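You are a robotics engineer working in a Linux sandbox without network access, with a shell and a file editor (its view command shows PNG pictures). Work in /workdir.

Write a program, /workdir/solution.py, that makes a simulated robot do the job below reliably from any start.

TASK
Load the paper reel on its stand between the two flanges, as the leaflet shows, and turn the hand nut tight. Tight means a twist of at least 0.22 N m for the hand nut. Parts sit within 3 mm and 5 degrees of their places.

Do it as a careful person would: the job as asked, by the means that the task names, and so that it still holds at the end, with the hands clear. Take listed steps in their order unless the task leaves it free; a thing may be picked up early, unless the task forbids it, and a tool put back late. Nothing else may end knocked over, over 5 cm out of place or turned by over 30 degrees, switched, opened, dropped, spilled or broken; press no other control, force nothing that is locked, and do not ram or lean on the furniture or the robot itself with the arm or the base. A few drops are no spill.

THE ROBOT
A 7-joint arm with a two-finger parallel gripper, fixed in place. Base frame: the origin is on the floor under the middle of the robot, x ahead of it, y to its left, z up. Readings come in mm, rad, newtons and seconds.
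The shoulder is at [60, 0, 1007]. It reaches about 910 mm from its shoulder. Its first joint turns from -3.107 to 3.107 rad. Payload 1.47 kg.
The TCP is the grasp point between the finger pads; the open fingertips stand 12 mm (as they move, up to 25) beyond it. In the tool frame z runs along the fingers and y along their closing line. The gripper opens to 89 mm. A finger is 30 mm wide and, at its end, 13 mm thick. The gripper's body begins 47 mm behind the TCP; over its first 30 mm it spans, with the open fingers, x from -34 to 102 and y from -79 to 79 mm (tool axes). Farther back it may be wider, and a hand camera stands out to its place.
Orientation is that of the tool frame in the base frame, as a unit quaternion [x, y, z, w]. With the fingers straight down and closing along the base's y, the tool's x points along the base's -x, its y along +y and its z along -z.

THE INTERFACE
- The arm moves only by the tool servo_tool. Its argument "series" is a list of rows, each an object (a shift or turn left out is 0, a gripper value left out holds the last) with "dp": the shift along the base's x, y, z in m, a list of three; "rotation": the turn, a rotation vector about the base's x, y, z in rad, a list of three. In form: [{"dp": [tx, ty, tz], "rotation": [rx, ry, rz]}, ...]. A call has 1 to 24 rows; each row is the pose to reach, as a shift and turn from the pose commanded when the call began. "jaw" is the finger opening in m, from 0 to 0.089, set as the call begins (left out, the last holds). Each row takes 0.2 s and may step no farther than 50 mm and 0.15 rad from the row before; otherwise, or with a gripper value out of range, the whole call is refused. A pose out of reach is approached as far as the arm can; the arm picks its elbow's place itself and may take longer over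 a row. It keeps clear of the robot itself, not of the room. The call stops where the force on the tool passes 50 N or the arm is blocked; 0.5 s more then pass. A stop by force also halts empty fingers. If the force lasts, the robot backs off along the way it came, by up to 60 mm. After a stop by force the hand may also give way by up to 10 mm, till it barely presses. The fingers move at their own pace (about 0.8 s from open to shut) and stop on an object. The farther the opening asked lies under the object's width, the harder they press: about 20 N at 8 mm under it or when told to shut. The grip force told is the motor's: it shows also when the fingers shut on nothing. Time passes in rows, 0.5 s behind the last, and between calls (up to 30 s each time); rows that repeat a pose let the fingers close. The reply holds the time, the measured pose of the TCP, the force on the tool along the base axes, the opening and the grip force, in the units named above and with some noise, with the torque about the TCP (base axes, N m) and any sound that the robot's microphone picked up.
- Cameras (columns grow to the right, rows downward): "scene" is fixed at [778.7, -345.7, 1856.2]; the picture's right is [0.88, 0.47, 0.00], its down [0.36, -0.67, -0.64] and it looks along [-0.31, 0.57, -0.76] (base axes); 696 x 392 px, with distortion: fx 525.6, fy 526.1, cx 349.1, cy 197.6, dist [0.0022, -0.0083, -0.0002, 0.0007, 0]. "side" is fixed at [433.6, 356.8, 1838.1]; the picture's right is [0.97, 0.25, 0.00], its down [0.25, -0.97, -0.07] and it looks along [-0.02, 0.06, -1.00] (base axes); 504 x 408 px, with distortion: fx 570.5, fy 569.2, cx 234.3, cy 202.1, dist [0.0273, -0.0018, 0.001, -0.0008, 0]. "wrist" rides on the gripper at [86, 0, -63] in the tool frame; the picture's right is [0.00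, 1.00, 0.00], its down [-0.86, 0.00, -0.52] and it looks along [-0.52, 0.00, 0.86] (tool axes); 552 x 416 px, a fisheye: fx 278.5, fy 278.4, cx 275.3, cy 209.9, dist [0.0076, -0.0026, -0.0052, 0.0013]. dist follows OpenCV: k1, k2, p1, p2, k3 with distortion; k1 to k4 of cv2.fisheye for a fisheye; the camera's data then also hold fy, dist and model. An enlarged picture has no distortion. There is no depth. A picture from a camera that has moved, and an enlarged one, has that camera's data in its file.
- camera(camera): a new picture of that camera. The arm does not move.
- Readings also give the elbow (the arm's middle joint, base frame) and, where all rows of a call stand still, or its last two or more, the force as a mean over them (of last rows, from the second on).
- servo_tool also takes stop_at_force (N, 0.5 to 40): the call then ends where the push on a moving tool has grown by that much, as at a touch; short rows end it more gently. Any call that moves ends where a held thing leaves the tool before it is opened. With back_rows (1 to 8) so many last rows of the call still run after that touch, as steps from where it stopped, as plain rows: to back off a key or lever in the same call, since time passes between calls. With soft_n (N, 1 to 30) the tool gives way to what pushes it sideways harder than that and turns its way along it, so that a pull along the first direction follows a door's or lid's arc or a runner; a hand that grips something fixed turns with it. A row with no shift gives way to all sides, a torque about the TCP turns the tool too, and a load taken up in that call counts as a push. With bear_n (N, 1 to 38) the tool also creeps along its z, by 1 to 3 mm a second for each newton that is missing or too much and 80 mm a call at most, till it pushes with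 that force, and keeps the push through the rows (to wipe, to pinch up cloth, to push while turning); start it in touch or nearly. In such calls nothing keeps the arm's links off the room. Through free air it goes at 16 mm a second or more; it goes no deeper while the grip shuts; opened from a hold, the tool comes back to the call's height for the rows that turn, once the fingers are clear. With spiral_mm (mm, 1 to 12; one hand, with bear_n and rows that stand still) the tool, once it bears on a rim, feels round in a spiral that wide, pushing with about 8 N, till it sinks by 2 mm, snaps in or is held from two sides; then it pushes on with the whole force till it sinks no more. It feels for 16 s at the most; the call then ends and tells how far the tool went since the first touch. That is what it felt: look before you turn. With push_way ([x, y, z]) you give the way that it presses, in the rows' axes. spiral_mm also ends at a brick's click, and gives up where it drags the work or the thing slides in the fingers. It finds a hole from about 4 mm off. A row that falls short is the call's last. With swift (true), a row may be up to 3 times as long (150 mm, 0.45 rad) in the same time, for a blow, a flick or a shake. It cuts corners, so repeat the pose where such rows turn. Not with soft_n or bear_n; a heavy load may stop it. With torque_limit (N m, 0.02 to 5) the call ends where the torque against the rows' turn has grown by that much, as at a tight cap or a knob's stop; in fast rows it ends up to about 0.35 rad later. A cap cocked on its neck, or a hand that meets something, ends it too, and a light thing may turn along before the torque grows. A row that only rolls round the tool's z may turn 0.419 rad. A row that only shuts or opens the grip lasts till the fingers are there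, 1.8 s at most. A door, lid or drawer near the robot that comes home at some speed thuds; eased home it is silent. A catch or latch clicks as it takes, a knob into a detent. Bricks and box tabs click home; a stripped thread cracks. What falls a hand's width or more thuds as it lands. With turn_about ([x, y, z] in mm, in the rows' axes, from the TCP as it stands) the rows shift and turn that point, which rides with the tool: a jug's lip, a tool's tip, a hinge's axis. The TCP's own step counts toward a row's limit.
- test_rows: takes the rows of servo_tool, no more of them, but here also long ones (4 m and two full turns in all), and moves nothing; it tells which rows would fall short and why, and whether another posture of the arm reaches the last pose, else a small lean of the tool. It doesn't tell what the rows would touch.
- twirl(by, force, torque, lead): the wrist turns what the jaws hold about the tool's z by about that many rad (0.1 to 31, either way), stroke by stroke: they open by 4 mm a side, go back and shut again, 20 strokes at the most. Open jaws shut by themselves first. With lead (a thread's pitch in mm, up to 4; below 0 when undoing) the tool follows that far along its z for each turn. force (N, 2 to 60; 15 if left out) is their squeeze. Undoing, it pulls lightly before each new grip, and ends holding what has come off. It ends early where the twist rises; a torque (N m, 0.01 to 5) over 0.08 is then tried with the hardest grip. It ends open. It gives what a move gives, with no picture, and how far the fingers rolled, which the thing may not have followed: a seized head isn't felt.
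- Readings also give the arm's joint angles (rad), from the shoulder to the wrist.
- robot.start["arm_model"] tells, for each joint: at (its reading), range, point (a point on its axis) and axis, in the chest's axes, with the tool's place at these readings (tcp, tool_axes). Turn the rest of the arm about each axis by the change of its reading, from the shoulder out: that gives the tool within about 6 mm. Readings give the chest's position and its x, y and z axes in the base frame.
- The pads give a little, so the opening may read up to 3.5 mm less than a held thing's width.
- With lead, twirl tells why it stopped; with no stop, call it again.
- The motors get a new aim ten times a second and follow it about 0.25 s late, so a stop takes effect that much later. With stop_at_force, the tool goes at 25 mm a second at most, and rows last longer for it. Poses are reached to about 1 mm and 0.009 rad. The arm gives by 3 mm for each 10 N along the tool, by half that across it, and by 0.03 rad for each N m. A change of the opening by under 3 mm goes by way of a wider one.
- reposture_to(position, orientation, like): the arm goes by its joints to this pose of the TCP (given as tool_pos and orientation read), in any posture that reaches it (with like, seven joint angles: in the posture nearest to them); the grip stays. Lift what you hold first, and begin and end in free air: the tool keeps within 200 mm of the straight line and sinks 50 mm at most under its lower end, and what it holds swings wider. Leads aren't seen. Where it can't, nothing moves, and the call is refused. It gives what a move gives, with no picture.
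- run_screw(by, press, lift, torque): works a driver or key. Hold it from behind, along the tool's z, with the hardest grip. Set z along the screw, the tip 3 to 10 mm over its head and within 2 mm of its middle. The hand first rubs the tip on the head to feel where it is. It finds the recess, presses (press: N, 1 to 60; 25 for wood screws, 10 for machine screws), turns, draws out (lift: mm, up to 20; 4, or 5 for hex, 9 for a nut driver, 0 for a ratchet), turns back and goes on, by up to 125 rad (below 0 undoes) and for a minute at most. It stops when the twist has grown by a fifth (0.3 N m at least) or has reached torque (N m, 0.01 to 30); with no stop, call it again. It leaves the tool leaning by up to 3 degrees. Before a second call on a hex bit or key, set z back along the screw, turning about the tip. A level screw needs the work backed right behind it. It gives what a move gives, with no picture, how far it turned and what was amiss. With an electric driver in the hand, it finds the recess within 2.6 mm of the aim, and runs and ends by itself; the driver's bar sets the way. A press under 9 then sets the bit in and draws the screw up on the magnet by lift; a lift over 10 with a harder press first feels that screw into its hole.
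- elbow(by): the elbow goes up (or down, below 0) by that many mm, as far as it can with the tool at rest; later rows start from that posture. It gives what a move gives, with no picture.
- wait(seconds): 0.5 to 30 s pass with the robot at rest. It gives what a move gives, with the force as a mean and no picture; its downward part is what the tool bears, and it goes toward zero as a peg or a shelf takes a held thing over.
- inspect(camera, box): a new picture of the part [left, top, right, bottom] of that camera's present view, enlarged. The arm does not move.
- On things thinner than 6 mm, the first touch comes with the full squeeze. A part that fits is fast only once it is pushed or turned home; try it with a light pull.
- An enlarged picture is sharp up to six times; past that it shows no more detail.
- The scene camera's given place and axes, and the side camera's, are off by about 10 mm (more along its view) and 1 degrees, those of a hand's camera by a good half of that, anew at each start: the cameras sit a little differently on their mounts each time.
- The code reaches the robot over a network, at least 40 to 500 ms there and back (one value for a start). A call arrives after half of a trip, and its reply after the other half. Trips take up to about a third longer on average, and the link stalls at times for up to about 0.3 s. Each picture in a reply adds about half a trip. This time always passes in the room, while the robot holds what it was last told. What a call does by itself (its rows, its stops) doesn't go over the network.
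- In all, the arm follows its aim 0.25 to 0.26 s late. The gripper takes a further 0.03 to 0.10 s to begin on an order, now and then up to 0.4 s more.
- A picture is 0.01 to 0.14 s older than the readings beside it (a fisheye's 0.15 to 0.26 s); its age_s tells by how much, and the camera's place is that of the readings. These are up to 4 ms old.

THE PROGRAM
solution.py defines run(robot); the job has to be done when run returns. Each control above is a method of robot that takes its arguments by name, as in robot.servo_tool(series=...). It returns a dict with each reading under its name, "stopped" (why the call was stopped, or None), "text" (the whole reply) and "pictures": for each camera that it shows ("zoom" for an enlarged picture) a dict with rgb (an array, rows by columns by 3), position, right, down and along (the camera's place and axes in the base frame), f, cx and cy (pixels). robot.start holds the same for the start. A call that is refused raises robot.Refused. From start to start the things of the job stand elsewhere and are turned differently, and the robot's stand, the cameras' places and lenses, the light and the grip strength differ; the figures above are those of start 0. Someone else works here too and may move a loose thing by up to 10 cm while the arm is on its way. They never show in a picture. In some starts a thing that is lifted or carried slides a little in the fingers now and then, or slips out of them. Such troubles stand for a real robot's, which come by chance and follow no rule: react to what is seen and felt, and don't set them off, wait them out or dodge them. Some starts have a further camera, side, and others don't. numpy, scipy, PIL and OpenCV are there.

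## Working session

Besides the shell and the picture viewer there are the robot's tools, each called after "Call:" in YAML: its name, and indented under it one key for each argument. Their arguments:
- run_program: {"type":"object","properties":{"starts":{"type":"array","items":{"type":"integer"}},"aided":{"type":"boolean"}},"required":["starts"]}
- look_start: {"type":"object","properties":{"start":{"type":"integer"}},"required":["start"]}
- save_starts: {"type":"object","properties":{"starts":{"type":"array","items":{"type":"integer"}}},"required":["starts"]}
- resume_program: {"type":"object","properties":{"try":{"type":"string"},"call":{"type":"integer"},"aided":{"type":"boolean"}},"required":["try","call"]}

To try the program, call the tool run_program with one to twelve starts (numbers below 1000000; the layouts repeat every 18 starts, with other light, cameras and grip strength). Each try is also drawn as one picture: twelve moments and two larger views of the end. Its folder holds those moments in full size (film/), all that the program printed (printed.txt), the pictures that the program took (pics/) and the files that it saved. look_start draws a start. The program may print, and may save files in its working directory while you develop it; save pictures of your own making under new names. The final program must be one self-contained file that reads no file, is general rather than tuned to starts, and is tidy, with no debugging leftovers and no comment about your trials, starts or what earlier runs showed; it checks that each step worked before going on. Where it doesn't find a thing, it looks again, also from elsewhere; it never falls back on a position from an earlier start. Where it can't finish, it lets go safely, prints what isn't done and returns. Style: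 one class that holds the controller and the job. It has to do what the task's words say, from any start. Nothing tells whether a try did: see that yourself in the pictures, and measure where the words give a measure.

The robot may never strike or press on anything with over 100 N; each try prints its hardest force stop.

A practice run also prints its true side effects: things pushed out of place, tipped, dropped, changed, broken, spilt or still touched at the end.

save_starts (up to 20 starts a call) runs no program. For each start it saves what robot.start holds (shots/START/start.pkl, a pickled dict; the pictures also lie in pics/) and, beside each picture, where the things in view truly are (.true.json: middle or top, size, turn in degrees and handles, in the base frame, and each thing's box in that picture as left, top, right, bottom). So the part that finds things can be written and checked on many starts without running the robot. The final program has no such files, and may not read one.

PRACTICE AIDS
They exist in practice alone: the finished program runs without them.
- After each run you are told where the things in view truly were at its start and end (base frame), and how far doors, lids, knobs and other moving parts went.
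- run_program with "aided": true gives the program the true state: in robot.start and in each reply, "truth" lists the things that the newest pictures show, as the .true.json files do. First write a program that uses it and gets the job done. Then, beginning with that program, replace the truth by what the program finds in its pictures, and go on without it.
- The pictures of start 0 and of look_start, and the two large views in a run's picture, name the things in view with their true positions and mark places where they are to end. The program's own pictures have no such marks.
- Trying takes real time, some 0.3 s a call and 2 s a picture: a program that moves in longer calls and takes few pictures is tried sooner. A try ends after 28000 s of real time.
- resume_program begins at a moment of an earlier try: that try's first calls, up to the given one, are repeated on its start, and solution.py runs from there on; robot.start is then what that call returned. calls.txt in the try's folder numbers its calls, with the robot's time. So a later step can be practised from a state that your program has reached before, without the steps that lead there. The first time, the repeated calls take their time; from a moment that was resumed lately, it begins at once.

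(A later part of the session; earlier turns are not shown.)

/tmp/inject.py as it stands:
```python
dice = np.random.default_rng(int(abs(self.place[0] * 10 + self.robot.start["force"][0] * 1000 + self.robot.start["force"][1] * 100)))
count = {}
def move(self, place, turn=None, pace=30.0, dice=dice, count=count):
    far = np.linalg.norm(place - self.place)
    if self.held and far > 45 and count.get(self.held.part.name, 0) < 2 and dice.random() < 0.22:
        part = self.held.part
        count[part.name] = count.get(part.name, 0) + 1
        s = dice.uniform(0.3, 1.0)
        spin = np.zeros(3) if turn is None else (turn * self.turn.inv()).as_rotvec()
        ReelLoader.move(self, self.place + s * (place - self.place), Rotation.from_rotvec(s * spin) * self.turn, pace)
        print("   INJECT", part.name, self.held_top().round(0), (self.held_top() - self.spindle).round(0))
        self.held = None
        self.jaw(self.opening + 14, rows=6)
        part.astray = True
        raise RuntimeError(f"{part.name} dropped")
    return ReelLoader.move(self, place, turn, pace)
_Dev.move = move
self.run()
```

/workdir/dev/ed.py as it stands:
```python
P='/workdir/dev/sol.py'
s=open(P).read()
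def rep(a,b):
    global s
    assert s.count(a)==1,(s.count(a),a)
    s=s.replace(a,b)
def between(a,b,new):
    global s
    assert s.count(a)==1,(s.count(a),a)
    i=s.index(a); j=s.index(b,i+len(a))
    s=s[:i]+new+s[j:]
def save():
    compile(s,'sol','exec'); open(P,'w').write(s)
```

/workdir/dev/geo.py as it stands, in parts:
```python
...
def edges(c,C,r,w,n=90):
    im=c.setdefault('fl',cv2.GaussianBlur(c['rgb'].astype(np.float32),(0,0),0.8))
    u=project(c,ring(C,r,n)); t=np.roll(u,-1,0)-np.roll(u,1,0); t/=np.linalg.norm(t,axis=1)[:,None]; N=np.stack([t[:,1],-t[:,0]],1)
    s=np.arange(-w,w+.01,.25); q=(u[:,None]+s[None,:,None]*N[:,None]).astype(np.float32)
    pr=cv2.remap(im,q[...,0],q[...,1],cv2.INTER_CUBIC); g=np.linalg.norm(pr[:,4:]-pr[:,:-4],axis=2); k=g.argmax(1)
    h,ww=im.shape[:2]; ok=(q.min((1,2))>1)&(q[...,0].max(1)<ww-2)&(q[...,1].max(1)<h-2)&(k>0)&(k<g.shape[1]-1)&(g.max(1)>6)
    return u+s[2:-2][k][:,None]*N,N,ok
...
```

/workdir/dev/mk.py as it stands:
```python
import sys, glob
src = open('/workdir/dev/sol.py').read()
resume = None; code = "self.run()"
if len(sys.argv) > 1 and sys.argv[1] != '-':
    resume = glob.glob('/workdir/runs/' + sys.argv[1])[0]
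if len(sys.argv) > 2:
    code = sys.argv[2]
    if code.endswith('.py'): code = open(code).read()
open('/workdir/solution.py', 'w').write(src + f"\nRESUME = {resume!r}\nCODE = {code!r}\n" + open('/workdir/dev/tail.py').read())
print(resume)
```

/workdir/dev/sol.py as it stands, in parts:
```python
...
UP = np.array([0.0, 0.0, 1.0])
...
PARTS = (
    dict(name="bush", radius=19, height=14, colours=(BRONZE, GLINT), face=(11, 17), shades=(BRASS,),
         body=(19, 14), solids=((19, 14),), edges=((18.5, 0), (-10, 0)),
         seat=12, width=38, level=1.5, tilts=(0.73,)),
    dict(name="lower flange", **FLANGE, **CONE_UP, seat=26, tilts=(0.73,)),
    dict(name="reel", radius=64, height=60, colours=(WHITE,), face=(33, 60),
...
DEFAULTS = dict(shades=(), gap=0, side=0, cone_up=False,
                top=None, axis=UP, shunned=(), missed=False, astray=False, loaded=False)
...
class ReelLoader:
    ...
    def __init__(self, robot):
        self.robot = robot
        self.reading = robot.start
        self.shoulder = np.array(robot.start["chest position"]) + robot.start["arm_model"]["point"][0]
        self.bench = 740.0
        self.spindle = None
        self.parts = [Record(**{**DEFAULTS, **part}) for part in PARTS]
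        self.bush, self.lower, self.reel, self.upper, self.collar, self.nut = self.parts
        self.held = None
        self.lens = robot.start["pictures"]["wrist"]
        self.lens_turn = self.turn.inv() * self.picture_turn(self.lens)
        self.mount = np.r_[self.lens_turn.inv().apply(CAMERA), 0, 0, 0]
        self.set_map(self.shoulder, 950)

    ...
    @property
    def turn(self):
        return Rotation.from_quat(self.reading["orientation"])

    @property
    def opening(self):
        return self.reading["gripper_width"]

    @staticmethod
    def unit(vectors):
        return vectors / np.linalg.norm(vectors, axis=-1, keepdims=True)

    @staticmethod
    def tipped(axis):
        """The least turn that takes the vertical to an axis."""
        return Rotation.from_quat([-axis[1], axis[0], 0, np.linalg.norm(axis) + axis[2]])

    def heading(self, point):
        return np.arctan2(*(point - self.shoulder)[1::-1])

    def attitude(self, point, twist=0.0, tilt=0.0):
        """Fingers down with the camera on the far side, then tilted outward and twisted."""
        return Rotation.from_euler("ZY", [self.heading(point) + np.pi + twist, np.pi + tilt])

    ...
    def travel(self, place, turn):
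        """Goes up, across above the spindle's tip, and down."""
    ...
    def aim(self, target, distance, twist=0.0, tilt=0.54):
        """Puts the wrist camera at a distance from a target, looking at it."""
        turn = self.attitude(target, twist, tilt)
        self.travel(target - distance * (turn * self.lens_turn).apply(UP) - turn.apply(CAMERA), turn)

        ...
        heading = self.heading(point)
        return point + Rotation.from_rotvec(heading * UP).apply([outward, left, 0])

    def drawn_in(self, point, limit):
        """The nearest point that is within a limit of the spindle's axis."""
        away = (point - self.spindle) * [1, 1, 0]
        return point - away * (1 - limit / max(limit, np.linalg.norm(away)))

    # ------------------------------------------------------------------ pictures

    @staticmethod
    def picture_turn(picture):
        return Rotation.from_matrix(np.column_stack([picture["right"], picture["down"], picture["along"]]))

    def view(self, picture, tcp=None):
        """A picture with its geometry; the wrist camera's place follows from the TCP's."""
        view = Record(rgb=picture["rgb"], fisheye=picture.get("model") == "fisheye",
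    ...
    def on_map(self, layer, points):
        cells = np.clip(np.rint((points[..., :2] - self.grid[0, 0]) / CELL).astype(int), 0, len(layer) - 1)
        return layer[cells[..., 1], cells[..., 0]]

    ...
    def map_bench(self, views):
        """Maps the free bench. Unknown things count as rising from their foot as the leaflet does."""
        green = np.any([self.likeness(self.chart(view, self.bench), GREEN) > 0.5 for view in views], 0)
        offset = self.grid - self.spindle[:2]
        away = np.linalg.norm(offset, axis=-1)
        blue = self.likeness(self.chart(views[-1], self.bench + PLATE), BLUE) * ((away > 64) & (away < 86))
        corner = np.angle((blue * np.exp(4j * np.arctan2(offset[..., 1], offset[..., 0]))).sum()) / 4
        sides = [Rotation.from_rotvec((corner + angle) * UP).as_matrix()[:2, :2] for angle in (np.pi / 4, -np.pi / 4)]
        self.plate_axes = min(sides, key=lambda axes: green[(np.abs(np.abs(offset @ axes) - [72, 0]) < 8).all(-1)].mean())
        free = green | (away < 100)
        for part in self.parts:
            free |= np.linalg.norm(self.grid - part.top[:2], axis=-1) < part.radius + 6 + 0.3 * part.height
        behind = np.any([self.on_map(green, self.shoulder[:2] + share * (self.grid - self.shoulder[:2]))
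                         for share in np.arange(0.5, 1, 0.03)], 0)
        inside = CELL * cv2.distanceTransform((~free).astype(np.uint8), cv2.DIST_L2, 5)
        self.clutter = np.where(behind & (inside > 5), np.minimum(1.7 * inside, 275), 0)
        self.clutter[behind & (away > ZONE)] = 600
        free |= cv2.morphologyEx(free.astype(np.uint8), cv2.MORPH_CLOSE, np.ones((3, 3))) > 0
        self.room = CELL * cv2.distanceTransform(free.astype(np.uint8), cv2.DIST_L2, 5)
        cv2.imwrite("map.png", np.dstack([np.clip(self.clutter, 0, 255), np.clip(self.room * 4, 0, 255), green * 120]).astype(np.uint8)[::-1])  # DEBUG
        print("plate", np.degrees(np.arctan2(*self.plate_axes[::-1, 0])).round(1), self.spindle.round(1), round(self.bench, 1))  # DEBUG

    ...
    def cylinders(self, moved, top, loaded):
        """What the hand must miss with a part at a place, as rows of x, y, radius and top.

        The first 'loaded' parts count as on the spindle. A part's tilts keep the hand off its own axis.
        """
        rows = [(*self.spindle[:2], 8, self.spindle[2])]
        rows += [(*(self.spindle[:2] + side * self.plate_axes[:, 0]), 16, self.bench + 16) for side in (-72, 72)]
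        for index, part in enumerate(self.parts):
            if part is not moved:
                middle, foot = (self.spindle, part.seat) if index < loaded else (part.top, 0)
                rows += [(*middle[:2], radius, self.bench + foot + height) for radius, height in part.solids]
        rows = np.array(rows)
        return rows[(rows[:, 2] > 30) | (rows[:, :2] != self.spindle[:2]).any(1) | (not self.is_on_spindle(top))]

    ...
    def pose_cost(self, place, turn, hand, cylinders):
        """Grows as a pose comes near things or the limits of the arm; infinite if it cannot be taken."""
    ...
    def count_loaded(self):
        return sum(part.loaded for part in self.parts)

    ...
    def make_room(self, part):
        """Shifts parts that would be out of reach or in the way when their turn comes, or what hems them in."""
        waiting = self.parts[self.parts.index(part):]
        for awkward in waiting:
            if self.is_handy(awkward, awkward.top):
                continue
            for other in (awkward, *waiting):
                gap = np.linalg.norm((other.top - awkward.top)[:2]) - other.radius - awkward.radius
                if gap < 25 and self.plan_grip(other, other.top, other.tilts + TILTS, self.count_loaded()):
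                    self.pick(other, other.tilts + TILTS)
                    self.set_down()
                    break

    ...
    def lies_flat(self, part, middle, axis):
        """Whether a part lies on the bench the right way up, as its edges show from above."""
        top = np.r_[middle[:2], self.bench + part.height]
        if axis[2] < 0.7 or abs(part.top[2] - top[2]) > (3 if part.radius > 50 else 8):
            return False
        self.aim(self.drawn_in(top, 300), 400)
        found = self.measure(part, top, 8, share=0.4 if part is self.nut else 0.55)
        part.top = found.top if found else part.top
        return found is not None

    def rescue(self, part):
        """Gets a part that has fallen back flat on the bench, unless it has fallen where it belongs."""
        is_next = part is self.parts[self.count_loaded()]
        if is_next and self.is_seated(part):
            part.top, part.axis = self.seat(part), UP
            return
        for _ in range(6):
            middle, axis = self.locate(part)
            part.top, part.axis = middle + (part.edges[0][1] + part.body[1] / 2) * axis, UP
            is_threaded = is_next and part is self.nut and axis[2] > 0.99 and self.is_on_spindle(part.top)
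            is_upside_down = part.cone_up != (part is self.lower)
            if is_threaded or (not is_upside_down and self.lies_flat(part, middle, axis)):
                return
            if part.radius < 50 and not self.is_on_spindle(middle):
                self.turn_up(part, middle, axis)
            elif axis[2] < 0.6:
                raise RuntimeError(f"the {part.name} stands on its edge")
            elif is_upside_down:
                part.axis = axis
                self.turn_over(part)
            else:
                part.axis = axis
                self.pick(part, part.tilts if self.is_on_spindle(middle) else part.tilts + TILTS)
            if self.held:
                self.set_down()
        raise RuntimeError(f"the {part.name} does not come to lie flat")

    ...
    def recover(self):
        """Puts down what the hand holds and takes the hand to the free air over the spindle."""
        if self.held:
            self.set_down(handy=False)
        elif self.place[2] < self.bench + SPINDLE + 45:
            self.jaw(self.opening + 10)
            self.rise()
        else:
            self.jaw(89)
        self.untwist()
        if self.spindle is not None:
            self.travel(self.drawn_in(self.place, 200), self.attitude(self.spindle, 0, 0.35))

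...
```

Call:
run_program:
  starts: [338,339,340,341]

```text
start 338: the program ran to its end; ended at 263 s after 165 calls; force stops 0; side effects: none; picture: runs/033_start338/film.png
truly, at the start (base frame, mm): bronze bush middle [314.0, 304.0, 747.0], turned 29.0 degrees; hardboard flange middle [268.0, 469.0, 761.0], turned 138.0 degrees; paper reel middle [382.0, 600.0, 770.0], turned 39.0 degrees; hardboard flange middle [481.0, 242.0, 761.0], turned -56.0 degrees; brake collar middle [605.0, 358.0, 748.0], turned 104.0 degrees; hand nut middle [623.0, 458.0, 752.0], turned 138.0 degrees
truly, at the end (base frame, mm): bronze bush middle [314.0, 304.0, 747.0], turned 29.0 degrees; hardboard flange middle [268.0, 469.0, 761.0], turned 138.0 degrees; paper reel middle [382.0, 600.0, 770.0], turned 39.0 degrees; hardboard flange middle [525.0, 146.0, 761.0], turned -101.0 degrees; brake collar middle [605.0, 358.0, 748.0], turned 104.0 degrees; hand nut middle [623.0, 458.0, 752.0], turned 138.0 degrees; new element middle [714.0, -28.0, 756.0], turned -45.0 degrees
flipping upper flange
rescued [525.0366334  146.05197575 782.00580928] False

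start 339: the program ran to its end; ended at 250 s after 169 calls; force stops 0; side effects: none; picture: runs/033_start339/film.png
truly, at the start (base frame, mm): bronze bush middle [635.0, 424.0, 747.0], turned 36.0 degrees; hardboard flange middle [168.0, 430.0, 761.0], turned 48.0 degrees; paper reel middle [242.0, 660.0, 770.0], turned 106.0 degrees; hardboard flange middle [391.0, 308.0, 761.0], turned -44.0 degrees; brake collar middle [594.0, 287.0, 748.0], turned -1.0 degrees; hand nut middle [519.0, 361.0, 752.0], turned 115.0 degrees
truly, at the end (base frame, mm): bronze bush middle [635.0, 424.0, 747.0], turned 36.0 degrees; hardboard flange middle [168.0, 430.0, 761.0], turned 48.0 degrees; paper reel middle [242.0, 660.0, 770.0], turned 106.0 degrees; hardboard flange middle [421.0, 135.0, 761.0], turned 155.0 degrees; brake collar middle [594.0, 287.0, 748.0], turned -1.0 degrees; hand nut middle [519.0, 361.0, 752.0], turned 115.0 degrees; new element middle [573.0, -28.0, 756.0], turned -45.0 degrees
flipping upper flange
rescued [420.47217416 134.43497774 781.96782672] False

start 340: the program ran to its end; ended at 251 s after 163 calls; force stops 0; side effects: none; picture: runs/033_start340/film.png
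truly, at the start (base frame, mm): bronze bush middle [627.0, 197.0, 747.0], turned -136.0 degrees; hardboard flange middle [256.0, 435.0, 761.0], turned -8.0 degrees; paper reel middle [475.0, 553.0, 770.0], turned -4.0 degrees; hardboard flange middle [471.0, 262.0, 761.0], turned -43.0 degrees; brake collar middle [587.0, 442.0, 748.0], turned 121.0 degrees; hand nut middle [579.0, 340.0, 752.0], turned 175.0 degrees
truly, at the end (base frame, mm): bronze bush middle [627.0, 197.0, 747.0], turned -136.0 degrees; hardboard flange middle [222.0, 444.0, 761.0], turned 46.0 degrees; paper reel middle [475.0, 553.0, 770.0], turned -4.0 degrees; hardboard flange middle [471.0, 262.0, 761.0], turned -43.0 degrees; brake collar middle [587.0, 442.0, 748.0], turned 121.0 degrees; hand nut middle [579.0, 340.0, 752.0], turned 175.0 degrees
flipping lower flange
rescued [221.51095151 443.61431508 782.31440175] True

start 341: the program ran to its end; ended at 271 s after 179 calls; force stops 0; side effects: none; picture: runs/033_start341/film.png
truly, at the start (base frame, mm): bronze bush middle [295.0, 329.0, 747.0], turned 84.0 degrees; hardboard flange middle [160.0, 506.0, 761.0], turned 125.0 degrees; paper reel middle [249.0, 683.0, 770.0], turned 56.0 degrees; hardboard flange middle [480.0, 288.0, 761.0], turned -30.0 degrees; brake collar middle [345.0, 573.0, 748.0], turned 151.0 degrees; hand nut middle [570.0, 425.0, 752.0], turned -33.0 degrees
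truly, at the end (base frame, mm): bronze bush middle [295.0, 329.0, 747.0], turned 84.0 degrees; hardboard flange middle [127.0, 528.0, 761.0], turned 176.0 degrees; paper reel middle [249.0, 683.0, 770.0], turned 56.0 degrees; hardboard flange middle [480.0, 288.0, 761.0], turned -30.0 degrees; brake collar middle [345.0, 573.0, 748.0], turned 151.0 degrees; hand nut middle [570.0, 425.0, 752.0], turned -33.0 degrees
flipping lower flange
flip failed the lower flange is no longer where it was seen
rescued [126.50498881 527.89231931 782.1890142 ] True
```

```bash
cd /workdir; for s in 338 339 340 341; do echo == $s; sed -n '/^flipping/,$p' runs/033_start$s/log.txt | grep -v "cone \|measure\|sweep\|^  \["; grep -h "thud\|heard" runs/033_start$s/trace.txt | cut -c1-200; done
```

```text
== 338
flipping upper flange
pick upper flange [481.  241.9 782. ] tilt 0.73 twist -0.6 side 0
   grip 39.9 28.1 [-1.5 -0.3  1.4] [-0.6, 0.8, 2.4]
   lifted 39.9 [-0.9, -0.4, -1.6]
turn over [474. 218. 819.] 1.9 0.0
   reposture [0.702, -0.37, -0.204, 2.417, -0.15, 0.592, 0.113] [1.079, 0.033, -0.134, 2.11, -1.08, 1.449, -0.991] None
   reposture [1.204, 0.126, -0.009, 1.953, -0.953, 1.669, -0.932] [0.733, -0.096, -0.01, 1.939, -0.003, 1.302, 0.005] None
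   match [472.9 184.8 760.4] [0.02 0.04 1.  ] 2.97 
   side True 0.91
   side False 0.62
pick upper flange [473.4 185.9 784.3] tilt 0.73 twist -0.6 side 0
   grip 49.0 27.4 [-0.   0.4  0.3] [0.5, 0.1, 2.8]
   lifted 49.0 [-1.0, 0.3, -2.2]
turn over [500. 158. 817.] 1.9 0.0
   reposture [0.688, -0.384, -0.326, 2.414, -0.22, 0.604, 0.166] [0.92, 0.024, -0.119, 2.121, -1.087, 1.44, -0.995] None
   reposture [1.011, 0.12, 0.052, 1.969, -0.958, 1.662, -0.923] [0.571, -0.103, 0.012, 1.957, -0.003, 1.29, 0.0] None
   match [524.7 147.2 765.3] [0.03 0.03 1.  ] 2.67 
   side True 0.58
   side False 0.77
rescued [525.0366334  146.05197575 782.00580928] False
== 339
flipping upper flange
pick upper flange [390.3 307.2 782. ] tilt 0.73 twist 0.6 side 0
   reposture [1.56, -0.532, -0.939, 2.684, 0.286, 0.244, -1.038] [0.473, -0.305, 0.141, 2.59, 1.136, 0.564, -1.641] None
   grip 40.2 27.7 [ 0.8 -0.2  1.2] [-0.2, 0.6, -0.4]
   lifted 40.2 [0.6, 0.7, -1.6]
turn over [387. 220. 817.] 1.9 0.0
   reposture [0.017, -0.742, 0.504, 2.599, 0.565, 0.773, -0.431] [0.51, -0.234, 0.592, 2.358, -0.96, 1.395, -0.998] None
   reposture [0.656, -0.08, 0.752, 2.164, -0.857, 1.693, -0.878] [0.827, -0.347, 0.042, 2.182, 0.012, 1.309, -0.007] None
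   match [409.  180.3 759.6] [-0.02  0.01  1.  ] 2.74 
   side True 0.8
   side False 0.53
pick upper flange [408.5 180.6 783.6] tilt 0.73 twist -1.0 side 0
   grip 48.7 28.1 [0.9 0.  0.2] [-0.1, -1.2, 2.5]
   lifted 48.7 [0.3, 0.4, -2.1]
turn over [422. 150. 817.] 1.3 0.0
   reposture [0.545, -0.67, -0.143, 2.628, -0.154, 0.684, 0.112] [0.942, 0.188, -0.091, 1.881, -0.745, 1.887, -0.754] None
   reposture [1.058, 0.464, -0.061, 1.459, -0.672, 2.084, -0.749] [0.635, -0.147, 0.0, 1.997, -0.003, 1.295, 0.003] None
   match [420.1 135.  766.6] [ 0.   -0.02  1.  ] 2.44 
   side True 0.64
   side False 0.79
rescued [420.47217416 134.43497774 781.96782672] False
== 340
flipping lower flange
pick lower flange [255.5 435.  782.3] tilt 0.73 twist -0.6 side 0
   reposture [0.161, -0.485, 1.093, 2.59, -0.278, 0.244, 1.025] [1.154, -0.211, 0.103, 2.506, -1.07, 0.501, 1.585] None
   grip 49.1 27.2 [ 0.8 -1.1 -0.1] [-0.6, -0.3, 3.0]
   lifted 49.1 [0.4, 0.0, -2.2]
turn over [265. 438. 818.] 1.9 0.0
   reposture [1.508, -0.333, -0.356, 2.375, -0.213, 0.585, 0.152] [1.738, 0.075, -0.166, 2.068, -1.086, 1.429, -1.002] None
   reposture [1.803, 0.157, 0.024, 1.918, -0.969, 1.658, -0.942] [1.501, -0.052, -0.136, 1.892, -0.01, 1.307, 0.012] None
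   match [229.  421.6 765.1] [0.02 0.01 1.  ] 3.15 
   side True 0.69
   side False 0.95
pick lower flange [229.3 421.7 783.1] tilt 0.73 twist 0.6 side 0
   grip 40.1 27.3 [0.8 0.  0.3] [0.2, 0.4, 0.2]
   lifted 40.1 [0.0, 0.1, -2.1]
turn over [262. 439. 818.] 1.9 0.0
   reposture [1.216, -0.311, -0.077, 2.374, -0.038, 0.579, 0.017] [1.412, 0.075, 0.18, 2.061, -1.098, 1.456, -0.993] None
   reposture [1.51, 0.173, 0.351, 1.906, -1.002, 1.702, -0.916] [1.203, -0.056, 0.162, 1.897, 0.01, 1.297, -0.003] None
   match [221.6 444.8 759.1] [-0.    0.03  1.  ] 3.07 
   side True 0.92
   side False 0.6
rescued [221.51095151 443.61431508 782.31440175] True
== 341
flipping lower flange
pick lower flange [158.7 506.7 782.2] tilt 0.73 twist -0.6 side 0
   reposture [0.152, -0.375, 1.286, 2.45, -0.461, 0.262, 1.159] [1.314, -0.086, 0.159, 2.379, -1.079, 0.492, 1.583] None
flip failed the lower flange is no longer where it was seen
pick lower flange [114.7 564.1 782.2] tilt 0.73 twist -0.6 side 0
   grip 49.0 27.3 [-0.8 -0.   0.1] [0.4, -0.8, 2.6]
   lifted 49.0 [0.7, -1.2, -1.7]
turn over [136. 540. 818.] 1.9 0.0
   reposture [1.206, -0.101, 0.223, 2.168, 0.033, 0.574, -0.019] [1.628, 0.262, 0.223, 1.834, -1.15, 1.468, -1.04] None
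   reposture [1.747, 0.337, 0.36, 1.707, -1.089, 1.705, -0.976] [1.628, 0.154, 0.005, 1.649, -0.003, 1.34, 0.007] None
   match [148.5 541.6 765.2] [ 0.02 -0.    1.  ] 3.22 
   side True 0.67
   side False 0.84
pick lower flange [148.9 541.5 783.2] tilt 0.73 twist 0.6 side 0
   grip 38.7 26.9 [-0.1  1.7  0.7] [-0.3, 1.0, 0.1]
   lifted 38.7 [0.2, 0.6, -1.9]
turn over [160. 484. 816.] 1.9 0.0
   reposture [1.258, -0.278, 0.103, 2.347, 0.044, 0.569, -0.035] [1.574, 0.11, 0.239, 2.025, -1.11, 1.463, -0.995] None
   reposture [1.674, 0.202, 0.41, 1.881, -1.026, 1.707, -0.92] [1.353, -0.023, 0.234, 1.862, 0.003, 1.302, 0.002] None
   match [127.1 528.2 759.6] [0.05 0.   1.  ] 3.14 
   side True 0.84
   side False 0.51
rescued [126.50498881 527.89231931 782.1890142 ] True
```

View /workdir/runs/033_start338/film.png

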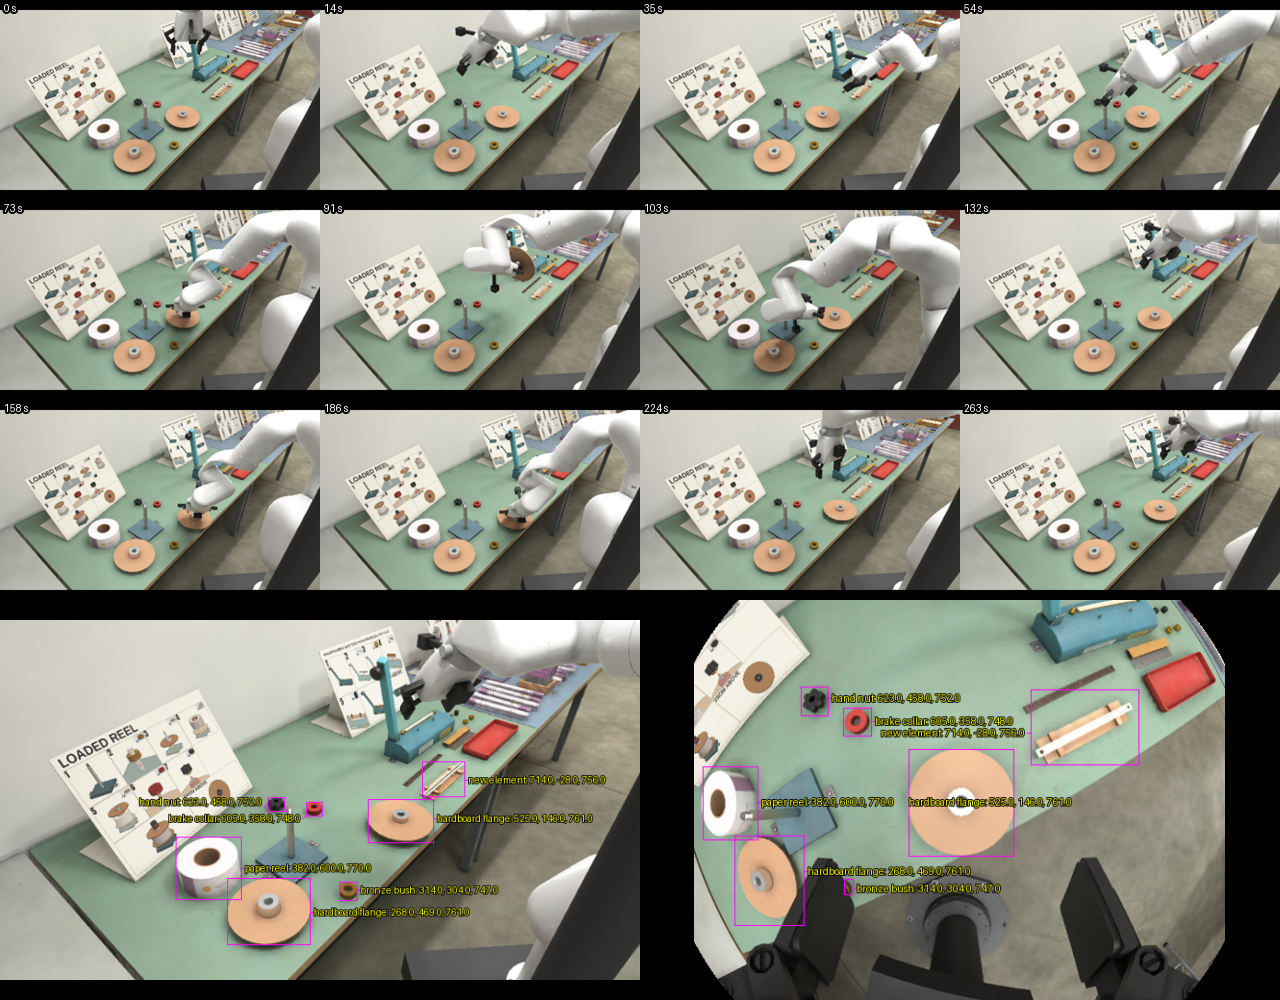

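```bash
cd /workdir; cat > /tmp/e4.py <<'E'
import sys; sys.path.insert(0,'/workdir/dev')
import ed
from ed import rep, between, save
rep('''            back, upward = self.unit(axis * [1, 1, 0]), self.unit(UP - axis[2] * axis)
            middle = np.r_[top[:2], self.bench] + flange.radius * (upward - back)
            place = middle + flange.edges[0][1] * axis - turn.apply(self.held.offset)
            way = (place, place + 110 * back + 70 * UP)
            plans.append((sum(self.pose_cost(point, turn, hand, cylinders) for point in way), *way, turn))
''','''            middle = np.r_[top[:2], self.bench + flange.radius * np.hypot(*axis[:2])]
            place = middle + flange.edges[0][1] * axis - turn.apply(self.held.offset)
            way = (place, place + 110 * self.unit(axis * [1, 1, 0]) + 70 * UP)
            cost = sum(self.pose_cost(point, turn, hand, cylinders) for point in way)
            plans.append((cost + max(0, 130 - self.on_map(self.room, top)) / 30, *way, turn))
''')
rep("(3 if part.radius > 50 else 8)","(4 if part.radius > 50 else 8)")
save()
E
python3 /tmp/e4.py; python3 dev/mk.py - /tmp/inject.py
```

```text
None
```

Call:
run_program:
  starts: [325,329,330,332,333,334,335,336]

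```text
start 325: the program crashed; ended at 57 s after 50 calls; force stops 0; side effects: none; picture: runs/034_start325/film.png
truly, at the start (base frame, mm): bronze bush middle [643.0, 368.0, 747.0], turned 53.0 degrees; hardboard flange middle [224.0, 514.0, 761.0], turned -42.0 degrees; paper reel middle [436.0, 579.0, 770.0], turned 47.0 degrees; hardboard flange middle [563.0, 237.0, 761.0], turned -60.0 degrees; brake collar middle [532.0, 476.0, 748.0], turned 36.0 degrees; hand nut middle [721.0, 395.0, 752.0], turned -55.0 degrees
truly, at the end (base frame, mm): bronze bush middle [643.0, 368.0, 747.0], turned 53.0 degrees; hardboard flange middle [224.0, 514.0, 761.0], turned -42.0 degrees; paper reel middle [436.0, 579.0, 770.0], turned 47.0 degrees; hardboard flange middle [563.0, 237.0, 761.0], turned -60.0 degrees; brake collar middle [532.0, 476.0, 748.0], turned 36.0 degrees; hand nut middle [721.0, 395.0, 752.0], turned -55.0 degrees
Traceback (most recent call last):
  File "solution.py", line 1271, in run
    exec(CODE, globals(), dict(self=self))
    ~~~~^^^^^^^^^^^^^^^^^^^^^^^^^^^^^^^^^^
  File "<string>", line 18, in <module>
  File "solution.py", line 1186, in run
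    if not part.loaded and not self.attempt(self.load, part):
                               ~~~~~~~~~~~~^^^^^^^^^^^^^^^^^
  File "solution.py", line 1172, in attempt
    step(*arguments)
    ~~~~^^^^^^^^^^^^
  File "solution.py", line 1244, in method
    return getattr(ReelLoader, name)(self, *a, **k)
           ~~~~~~~~~~~~~~~~~~~~~~~~~^^^^^^^^^^^^^^^
  File "solution.py", line 1144, in load
    self.make_room(part)
    ~~~~~~~~~~~~~~^^^^^^
  File "solution.py", line 947, in make_room
    if self.is_handy(awkward, awkward.top):
       ~~~~~~~~~~~~~^^^^^^^^^^^^^^^^^^^^^^
  File "solution.py", line 794, in is_handy
    return self.plan_grip(part, top, part.tilts, self.parts.index(part)) is not None
                                                 ~~~~~~~~~~~~~~~~^^^^^^
ValueError: The truth value of an array with more than one element is ambiguous. Use a.any() or a.all()

start 329: the program crashed; ended at 123 s after 91 calls; force stops 0; side effects: none; picture: runs/034_start329/film.png
truly, at the start (base frame, mm): bronze bush middle [385.0, 582.0, 747.0], turned -113.0 degrees; hardboard flange middle [125.0, 580.0, 761.0], turned -43.0 degrees; paper reel middle [302.0, 710.0, 770.0], turned -65.0 degrees; hardboard flange middle [401.0, 325.0, 761.0], turned -50.0 degrees; brake collar middle [481.0, 456.0, 748.0], turned -84.0 degrees; hand nut middle [611.0, 448.0, 752.0], turned -44.0 degrees
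truly, at the end (base frame, mm): bronze bush middle [393.0, 674.0, 747.0], turned -94.0 degrees; hardboard flange middle [125.0, 580.0, 761.0], turned -43.0 degrees; paper reel middle [302.0, 710.0, 770.0], turned -65.0 degrees; hardboard flange middle [401.0, 325.0, 761.0], turned -50.0 degrees; brake collar middle [481.0, 456.0, 748.0], turned -84.0 degrees; hand nut middle [611.0, 448.0, 752.0], turned -44.0 degrees; leaflet middle [649.0, 685.0, 873.0], turned -43.0 degrees
Traceback (most recent call last):
  File "solution.py", line 1271, in run
    exec(CODE, globals(), dict(self=self))
    ~~~~^^^^^^^^^^^^^^^^^^^^^^^^^^^^^^^^^^
  File "<string>", line 18, in <module>
  File "solution.py", line 1186, in run
    if not part.loaded and not self.attempt(self.load, part):
                               ~~~~~~~~~~~~^^^^^^^^^^^^^^^^^
  File "solution.py", line 1172, in attempt
    step(*arguments)
    ~~~~^^^^^^^^^^^^
  File "solution.py", line 1244, in method
    return getattr(ReelLoader, name)(self, *a, **k)
           ~~~~~~~~~~~~~~~~~~~~~~~~~^^^^^^^^^^^^^^^
  File "solution.py", line 1140, in load
    self.rescue(other)
    ~~~~~~~~~~~^^^^^^^
  File "solution.py", line 1032, in rescue
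    middle, axis = self.locate(part)
                   ~~~~~~~~~~~^^^^^^
  File "solution.py", line 631, in locate
    for whole in self.overhead(self.drawn_in(guess, 170)):
                 ~~~~~~~~~~~~~^^^^^^^^^^^^^^^^^^^^^^^^^^^
  File "solution.py", line 425, in overhead
    self.aim(self.beside(np.r_[middle[:2], self.bench], outward, left), 440)
    ~~~~~~~~^^^^^^^^^^^^^^^^^^^^^^^^^^^^^^^^^^^^^^^^^^^^^^^^^^^^^^^^^^^^^^^^
  File "solution.py", line 200, in aim
    self.travel(target - distance * (turn * self.lens_turn).apply(UP) - turn.apply(CAMERA), turn)
    ~~~~~~~~~~~^^^^^^^^^^^^^^^^^^^^^^^^^^^^^^^^^^^^^^^^^^^^^^^^^^^^^^^^^^^^^^^^^^^^^^^^^^^^^^^^^^
  File "solution.py", line 185, in travel
    self.move(over, turn, pace)
    ~~~~~~~~~^^^^^^^^^^^^^^^^^^
  File "<string>", line 16, in move
  File "solution.py", line 144, in move
    self.move(place, turn, pace, again=False)
    ~~~~~~~~~^^^^^^^^^^^^^^^^^^^^^^^^^^^^^^^^
TypeError: move() got an unexpected keyword argument 'again'

start 330: the program crashed; ended at 56 s after 46 calls; force stops 0; side effects: none; picture: runs/034_start330/film.png
truly, at the start (base frame, mm): bronze bush middle [608.0, 434.0, 747.0], turned -47.0 degrees; hardboard flange middle [57.0, 595.0, 761.0], turned -46.0 degrees; paper reel middle [227.0, 736.0, 770.0], turned -72.0 degrees; hardboard flange middle [365.0, 394.0, 761.0], turned -60.0 degrees; brake collar middle [324.0, 647.0, 748.0], turned 73.0 degrees; hand nut middle [473.0, 492.0, 752.0], turned 157.0 degrees; new element middle [573.0, 43.0, 756.0], turned -45.0 degrees
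truly, at the end (base frame, mm): bronze bush middle [608.0, 434.0, 747.0], turned -47.0 degrees; hardboard flange middle [57.0, 595.0, 761.0], turned -46.0 degrees; paper reel middle [227.0, 736.0, 770.0], turned -72.0 degrees; hardboard flange middle [365.0, 394.0, 761.0], turned -60.0 degrees; brake collar middle [324.0, 647.0, 748.0], turned 73.0 degrees; hand nut middle [473.0, 492.0, 752.0], turned 157.0 degrees
Traceback (most recent call last):
  File "solution.py", line 1271, in run
    exec(CODE, globals(), dict(self=self))
    ~~~~^^^^^^^^^^^^^^^^^^^^^^^^^^^^^^^^^^
  File "<string>", line 18, in <module>
  File "solution.py", line 1186, in run
    if not part.loaded and not self.attempt(self.load, part):
                               ~~~~~~~~~~~~^^^^^^^^^^^^^^^^^
  File "solution.py", line 1172, in attempt
    step(*arguments)
    ~~~~^^^^^^^^^^^^
  File "solution.py", line 1244, in method
    return getattr(ReelLoader, name)(self, *a, **k)
           ~~~~~~~~~~~~~~~~~~~~~~~~~^^^^^^^^^^^^^^^
  File "solution.py", line 1144, in load
    self.make_room(part)
    ~~~~~~~~~~~~~~^^^^^^
  File "solution.py", line 947, in make_room
    if self.is_handy(awkward, awkward.top):
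       ~~~~~~~~~~~~~^^^^^^^^^^^^^^^^^^^^^^
  File "solution.py", line 794, in is_handy
    return self.plan_grip(part, top, part.tilts, self.parts.index(part)) is not None
                                                 ~~~~~~~~~~~~~~~~^^^^^^
ValueError: The truth value of an array with more than one element is ambiguous. Use a.any() or a.all()

start 332: the program crashed; ended at 75 s after 50 calls; force stops 0; side effects: none; picture: runs/034_start332/film.png
truly, at the start (base frame, mm): bronze bush middle [683.0, 255.0, 747.0], turned -96.0 degrees; hardboard flange middle [194.0, 509.0, 761.0], turned 72.0 degrees; paper reel middle [330.0, 664.0, 770.0], turned -39.0 degrees; hardboard flange middle [360.0, 304.0, 761.0], turned -36.0 degrees; brake collar middle [478.0, 385.0, 748.0], turned 66.0 degrees; hand nut middle [530.0, 522.0, 752.0], turned 112.0 degrees; new element middle [643.0, -28.0, 756.0], turned -45.0 degrees
truly, at the end (base frame, mm): bronze bush middle [683.0, 255.0, 747.0], turned -96.0 degrees; hardboard flange middle [194.0, 509.0, 761.0], turned 72.0 degrees; paper reel middle [330.0, 664.0, 770.0], turned -39.0 degrees; hardboard flange middle [360.0, 304.0, 761.0], turned -36.0 degrees; brake collar middle [478.0, 385.0, 748.0], turned 66.0 degrees; hand nut middle [530.0, 522.0, 752.0], turned 112.0 degrees
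Traceback (most recent call last):
  File "solution.py", line 1271, in run
    exec(CODE, globals(), dict(self=self))
    ~~~~^^^^^^^^^^^^^^^^^^^^^^^^^^^^^^^^^^
  File "<string>", line 18, in <module>
  File "solution.py", line 1186, in run
    if not part.loaded and not self.attempt(self.load, part):
                               ~~~~~~~~~~~~^^^^^^^^^^^^^^^^^
  File "solution.py", line 1172, in attempt
    step(*arguments)
    ~~~~^^^^^^^^^^^^
  File "solution.py", line 1244, in method
    return getattr(ReelLoader, name)(self, *a, **k)
           ~~~~~~~~~~~~~~~~~~~~~~~~~^^^^^^^^^^^^^^^
  File "solution.py", line 1144, in load
    self.make_room(part)
    ~~~~~~~~~~~~~~^^^^^^
  File "solution.py", line 947, in make_room
    if self.is_handy(awkward, awkward.top):
       ~~~~~~~~~~~~~^^^^^^^^^^^^^^^^^^^^^^
  File "solution.py", line 794, in is_handy
    return self.plan_grip(part, top, part.tilts, self.parts.index(part)) is not None
                                                 ~~~~~~~~~~~~~~~~^^^^^^
ValueError: The truth value of an array with more than one element is ambiguous. Use a.any() or a.all()

start 333: the program crashed; ended at 60 s after 50 calls; force stops 0; side effects: none; picture: runs/034_start333/film.png
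truly, at the start (base frame, mm): bronze bush middle [412.0, 510.0, 747.0], turned 128.0 degrees; hardboard flange middle [138.0, 529.0, 761.0], turned -37.0 degrees; paper reel middle [298.0, 647.0, 770.0], turned 165.0 degrees; hardboard flange middle [467.0, 218.0, 761.0], turned -75.0 degrees; brake collar middle [555.0, 373.0, 748.0], turned 54.0 degrees; hand nut middle [592.0, 455.0, 752.0], turned -24.0 degrees
truly, at the end (base frame, mm): bronze bush middle [412.0, 510.0, 747.0], turned 128.0 degrees; hardboard flange middle [138.0, 529.0, 761.0], turned -37.0 degrees; paper reel middle [298.0, 647.0, 770.0], turned 165.0 degrees; hardboard flange middle [467.0, 218.0, 761.0], turned -75.0 degrees; brake collar middle [555.0, 373.0, 748.0], turned 54.0 degrees; hand nut middle [592.0, 455.0, 752.0], turned -24.0 degrees
Traceback (most recent call last):
  File "solution.py", line 1271, in run
    exec(CODE, globals(), dict(self=self))
    ~~~~^^^^^^^^^^^^^^^^^^^^^^^^^^^^^^^^^^
  File "<string>", line 18, in <module>
  File "solution.py", line 1186, in run
    if not part.loaded and not self.attempt(self.load, part):
                               ~~~~~~~~~~~~^^^^^^^^^^^^^^^^^
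  File "solution.py", line 1172, in attempt
    step(*arguments)
    ~~~~^^^^^^^^^^^^
  File "solution.py", line 1244, in method
    return getattr(ReelLoader, name)(self, *a, **k)
           ~~~~~~~~~~~~~~~~~~~~~~~~~^^^^^^^^^^^^^^^
  File "solution.py", line 1144, in load
    self.make_room(part)
    ~~~~~~~~~~~~~~^^^^^^
  File "solution.py", line 947, in make_room
    if self.is_handy(awkward, awkward.top):
       ~~~~~~~~~~~~~^^^^^^^^^^^^^^^^^^^^^^
  File "solution.py", line 794, in is_handy
    return self.plan_grip(part, top, part.tilts, self.parts.index(part)) is not None
                                                 ~~~~~~~~~~~~~~~~^^^^^^
ValueError: The truth value of an array with more than one element is ambiguous. Use a.any() or a.all()

start 334: the program crashed; ended at 54 s after 45 calls; force stops 0; side effects: none; picture: runs/034_start334/film.png
truly, at the start (base frame, mm): bronze bush middle [454.0, 520.0, 747.0], turned 69.0 degrees; hardboard flange middle [91.0, 611.0, 761.0], turned 104.0 degrees; paper reel middle [241.0, 757.0, 770.0], turned -43.0 degrees; hardboard flange middle [350.0, 354.0, 761.0], turned -74.0 degrees; brake collar middle [387.0, 569.0, 748.0], turned -154.0 degrees; hand nut middle [583.0, 315.0, 752.0], turned 159.0 degrees
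truly, at the end (base frame, mm): bronze bush middle [454.0, 520.0, 747.0], turned 69.0 degrees; hardboard flange middle [91.0, 611.0, 761.0], turned 104.0 degrees; paper reel middle [241.0, 757.0, 770.0], turned -43.0 degrees; hardboard flange middle [350.0, 354.0, 761.0], turned -74.0 degrees; brake collar middle [387.0, 569.0, 748.0], turned -154.0 degrees; hand nut middle [583.0, 315.0, 752.0], turned 159.0 degrees
Traceback (most recent call last):
  File "solution.py", line 1271, in run
    exec(CODE, globals(), dict(self=self))
    ~~~~^^^^^^^^^^^^^^^^^^^^^^^^^^^^^^^^^^
  File "<string>", line 18, in <module>
  File "solution.py", line 1186, in run
    if not part.loaded and not self.attempt(self.load, part):
                               ~~~~~~~~~~~~^^^^^^^^^^^^^^^^^
  File "solution.py", line 1172, in attempt
    step(*arguments)
    ~~~~^^^^^^^^^^^^
  File "solution.py", line 1244, in method
    return getattr(ReelLoader, name)(self, *a, **k)
           ~~~~~~~~~~~~~~~~~~~~~~~~~^^^^^^^^^^^^^^^
  File "solution.py", line 1144, in load
    self.make_room(part)
    ~~~~~~~~~~~~~~^^^^^^
  File "solution.py", line 947, in make_room
    if self.is_handy(awkward, awkward.top):
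       ~~~~~~~~~~~~~^^^^^^^^^^^^^^^^^^^^^^
  File "solution.py", line 794, in is_handy
    return self.plan_grip(part, top, part.tilts, self.parts.index(part)) is not None
                                                 ~~~~~~~~~~~~~~~~^^^^^^
ValueError: The truth value of an array with more than one element is ambiguous. Use a.any() or a.all()

start 335: the program crashed; ended at 135 s after 102 calls; force stops 0; side effects: none; picture: runs/034_start335/film.png
truly, at the start (base frame, mm): bronze bush middle [358.0, 456.0, 747.0], turned -105.0 degrees; hardboard flange middle [74.0, 554.0, 761.0], turned 147.0 degrees; paper reel middle [258.0, 628.0, 770.0], turned 49.0 degrees; hardboard flange middle [422.0, 237.0, 761.0], turned -59.0 degrees; brake collar middle [485.0, 379.0, 748.0], turned 124.0 degrees; hand nut middle [587.0, 382.0, 752.0], turned -96.0 degrees
truly, at the end (base frame, mm): bronze bush middle [426.0, 473.0, 747.0], turned -107.0 degrees; hardboard flange middle [74.0, 554.0, 761.0], turned 147.0 degrees; paper reel middle [258.0, 628.0, 770.0], turned 49.0 degrees; hardboard flange middle [422.0, 237.0, 761.0], turned -59.0 degrees; brake collar middle [485.0, 379.0, 748.0], turned 124.0 degrees; hand nut middle [587.0, 382.0, 752.0], turned -96.0 degrees
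Traceback (most recent call last):
  File "solution.py", line 1271, in run
    exec(CODE, globals(), dict(self=self))
    ~~~~^^^^^^^^^^^^^^^^^^^^^^^^^^^^^^^^^^
  File "<string>", line 18, in <module>
  File "solution.py", line 1186, in run
    if not part.loaded and not self.attempt(self.load, part):
                               ~~~~~~~~~~~~^^^^^^^^^^^^^^^^^
  File "solution.py", line 1172, in attempt
    step(*arguments)
    ~~~~^^^^^^^^^^^^
  File "solution.py", line 1244, in method
    return getattr(ReelLoader, name)(self, *a, **k)
           ~~~~~~~~~~~~~~~~~~~~~~~~~^^^^^^^^^^^^^^^
  File "solution.py", line 1144, in load
    self.make_room(part)
    ~~~~~~~~~~~~~~^^^^^^
  File "solution.py", line 947, in make_room
    if self.is_handy(awkward, awkward.top):
       ~~~~~~~~~~~~~^^^^^^^^^^^^^^^^^^^^^^
  File "solution.py", line 794, in is_handy
    return self.plan_grip(part, top, part.tilts, self.parts.index(part)) is not None
                                                 ~~~~~~~~~~~~~~~~^^^^^^
ValueError: The truth value of an array with more than one element is ambiguous. Use a.any() or a.all()

start 336: the program crashed; ended at 82 s after 49 calls; force stops 0; side effects: none; picture: runs/034_start336/film.png
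truly, at the start (base frame, mm): bronze bush middle [701.0, -77.0, 747.0], turned 175.0 degrees; hardboard flange middle [467.0, 188.0, 761.0], turned 9.0 degrees; paper reel middle [653.0, 172.0, 770.0], turned 99.0 degrees; hardboard flange middle [501.0, -176.0, 761.0], turned -112.0 degrees; brake collar middle [630.0, -18.0, 748.0], turned 62.0 degrees; hand nut middle [719.0, -304.0, 752.0], turned -58.0 degrees
truly, at the end (base frame, mm): bronze bush middle [701.0, -77.0, 747.0], turned 175.0 degrees; hardboard flange middle [467.0, 188.0, 761.0], turned 9.0 degrees; paper reel middle [653.0, 172.0, 770.0], turned 99.0 degrees; hardboard flange middle [501.0, -176.0, 761.0], turned -112.0 degrees; brake collar middle [630.0, -18.0, 748.0], turned 62.0 degrees; hand nut middle [719.0, -304.0, 752.0], turned -58.0 degrees
Traceback (most recent call last):
  File "solution.py", line 1271, in run
    exec(CODE, globals(), dict(self=self))
    ~~~~^^^^^^^^^^^^^^^^^^^^^^^^^^^^^^^^^^
  File "<string>", line 18, in <module>
  File "solution.py", line 1186, in run
    if not part.loaded and not self.attempt(self.load, part):
                               ~~~~~~~~~~~~^^^^^^^^^^^^^^^^^
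  File "solution.py", line 1172, in attempt
    step(*arguments)
    ~~~~^^^^^^^^^^^^
  File "solution.py", line 1244, in method
    return getattr(ReelLoader, name)(self, *a, **k)
           ~~~~~~~~~~~~~~~~~~~~~~~~~^^^^^^^^^^^^^^^
  File "solution.py", line 1144, in load
    self.make_room(part)
    ~~~~~~~~~~~~~~^^^^^^
  File "solution.py", line 947, in make_room
    if self.is_handy(awkward, awkward.top):
       ~~~~~~~~~~~~~^^^^^^^^^^^^^^^^^^^^^^
  File "solution.py", line 794, in is_handy
    return self.plan_grip(part, top, part.tilts, self.parts.index(part)) is not None
                                                 ~~~~~~~~~~~~~~~~^^^^^^
ValueError: The truth value of an array with more than one element is ambiguous. Use a.any() or a.all()
```

```bash
cd /workdir; cat > /tmp/e5.py <<'E'
import sys; sys.path.insert(0,'/workdir/dev')
import ed
from ed import rep, between, save
rep("[Record(**{**DEFAULTS, **part}) for part in PARTS]","[Record(order=order, **{**DEFAULTS, **part}) for order, part in enumerate(PARTS)]")
rep("part.tilts, self.parts.index(part))","part.tilts, part.order)")
rep("self.parts[self.parts.index(part):]","self.parts[part.order:]")
rep('''        for index, part in enumerate(self.parts):
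            if part is not moved:
                middle, foot = (self.spindle, part.seat) if index < loaded else (part.top, 0)''','''        for part in self.parts:
            if part is not moved:
                middle, foot = (self.spindle, part.seat) if part.order < loaded else (part.top, 0)''')
rep("is_next = part is self.parts[self.count_loaded()]","is_next = part.order == self.count_loaded()")
between('''    def drawn_in(self, point, limit):''','''    # ------------------------------------------------------------------ pictures''','''    @staticmethod
    def drawn_in(point, middle, limit):
        """The nearest point, at the same height, that is within a limit of a middle."""
        away = (point - middle) * [1, 1, 0]
        return point - away * (1 - limit / max(limit, np.linalg.norm(away)))

''')
rep("self.drawn_in(guess, 170)","self.drawn_in(guess, self.spindle, 170)")
rep("self.drawn_in(top, 300)","self.drawn_in(top, self.spindle, 300)")
rep("self.drawn_in(self.place, 200)","self.drawn_in(self.place, self.spindle, 200)")
rep('''        turn = self.attitude(target, twist, tilt)
        self.travel(target -''','''        target = self.drawn_in(target, self.shoulder, 780)
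        turn = self.attitude(target, twist, tilt)
        self.travel(target -''')
rep('''"""Puts the wrist camera at a distance from a target, looking at it."""''','''"""Puts the wrist camera at a distance from a target, looking at it, as far as the arm reaches."""''')
save()
E
python3 /tmp/e5.py; sed -i 's/def move(self, place, turn=None, pace=30.0, dice=dice, count=count):/def move(self, place, turn=None, pace=30.0, again=True, dice=dice, count=count):/; s/return ReelLoader.move(self, place, turn, pace)/return ReelLoader.move(self, place, turn, pace, again)/' /tmp/inject.py; python3 dev/mk.py - /tmp/inject.py; python3 -m pyflakes dev/sol.py 2>&1 | head; grep -n " in self.parts\| in (self\|\.index(" dev/sol.py
```

```text
None
python3.13: No module named pyflakes
511:        for part in self.parts:
525:        missing, views = [part for part in self.parts if not part.loaded], []
580:        for other in self.parts:
703:        for part in self.parts:
777:        return sum(part.loaded for part in self.parts)
784:        for other in self.parts:
1140:        for other in self.parts:
1187:            for part in self.parts:
1190:        undone = [part.name for part in self.parts if not part.loaded]
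```

Call:
run_program:
  starts: [330,335]

```text
start 330: the program ran to its end; ended at 742 s after 398 calls; force stops 0; side effects: none; picture: runs/035_start330/film.png
truly, at the start (base frame, mm): bronze bush middle [608.0, 434.0, 747.0], turned -47.0 degrees; hardboard flange middle [57.0, 595.0, 761.0], turned -46.0 degrees; paper reel middle [227.0, 736.0, 770.0], turned -72.0 degrees; hardboard flange middle [365.0, 394.0, 761.0], turned -60.0 degrees; brake collar middle [324.0, 647.0, 748.0], turned 73.0 degrees; hand nut middle [473.0, 492.0, 752.0], turned 157.0 degrees; new element middle [573.0, 43.0, 756.0], turned -45.0 degrees
truly, at the end (base frame, mm): bronze bush middle [279.0, 492.0, 759.0], turned 66.0 degrees; hardboard flange middle [279.0, 492.0, 787.0], turned -79.0 degrees; paper reel middle [278.0, 492.0, 816.0], turned 137.0 degrees; hardboard flange middle [279.0, 492.0, 845.0], turned -81.0 degrees; brake collar middle [279.0, 491.0, 874.0], turned 84.0 degrees; hand nut middle [279.0, 492.0, 894.0], turned 149.0 degrees; leaflet middle [593.0, 650.0, 873.0], turned -45.0 degrees
The reel is loaded and the hand nut is tight.

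start 335: the program ran to its end; ended at 1296 s after 753 calls; force stops 0; side effects: reel flange a was dropped, not set down; reel bush was dropped, not set down; reel flange b was dropped, not set down; picture: runs/035_start335/film.png
truly, at the start (base frame, mm): bronze bush middle [358.0, 456.0, 747.0], turned -105.0 degrees; hardboard flange middle [74.0, 554.0, 761.0], turned 147.0 degrees; paper reel middle [258.0, 628.0, 770.0], turned 49.0 degrees; hardboard flange middle [422.0, 237.0, 761.0], turned -59.0 degrees; brake collar middle [485.0, 379.0, 748.0], turned 124.0 degrees; hand nut middle [587.0, 382.0, 752.0], turned -96.0 degrees
truly, at the end (base frame, mm): bronze bush middle [279.0, 420.0, 759.0], turned -126.0 degrees; hardboard flange middle [279.0, 421.0, 787.0], turned 5.0 degrees; paper reel middle [279.0, 421.0, 816.0], turned 31.0 degrees; hardboard flange middle [280.0, 421.0, 845.0], turned -12.0 degrees; brake collar middle [279.0, 421.0, 874.0], turned 11.0 degrees; hand nut middle [279.0, 421.0, 894.0], turned -95.0 degrees; leaflet middle [520.0, 676.0, 873.0], turned -48.0 degrees
Mishap: it found no way there; nothing moved.
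The reel is loaded and the hand nut is tight.
```

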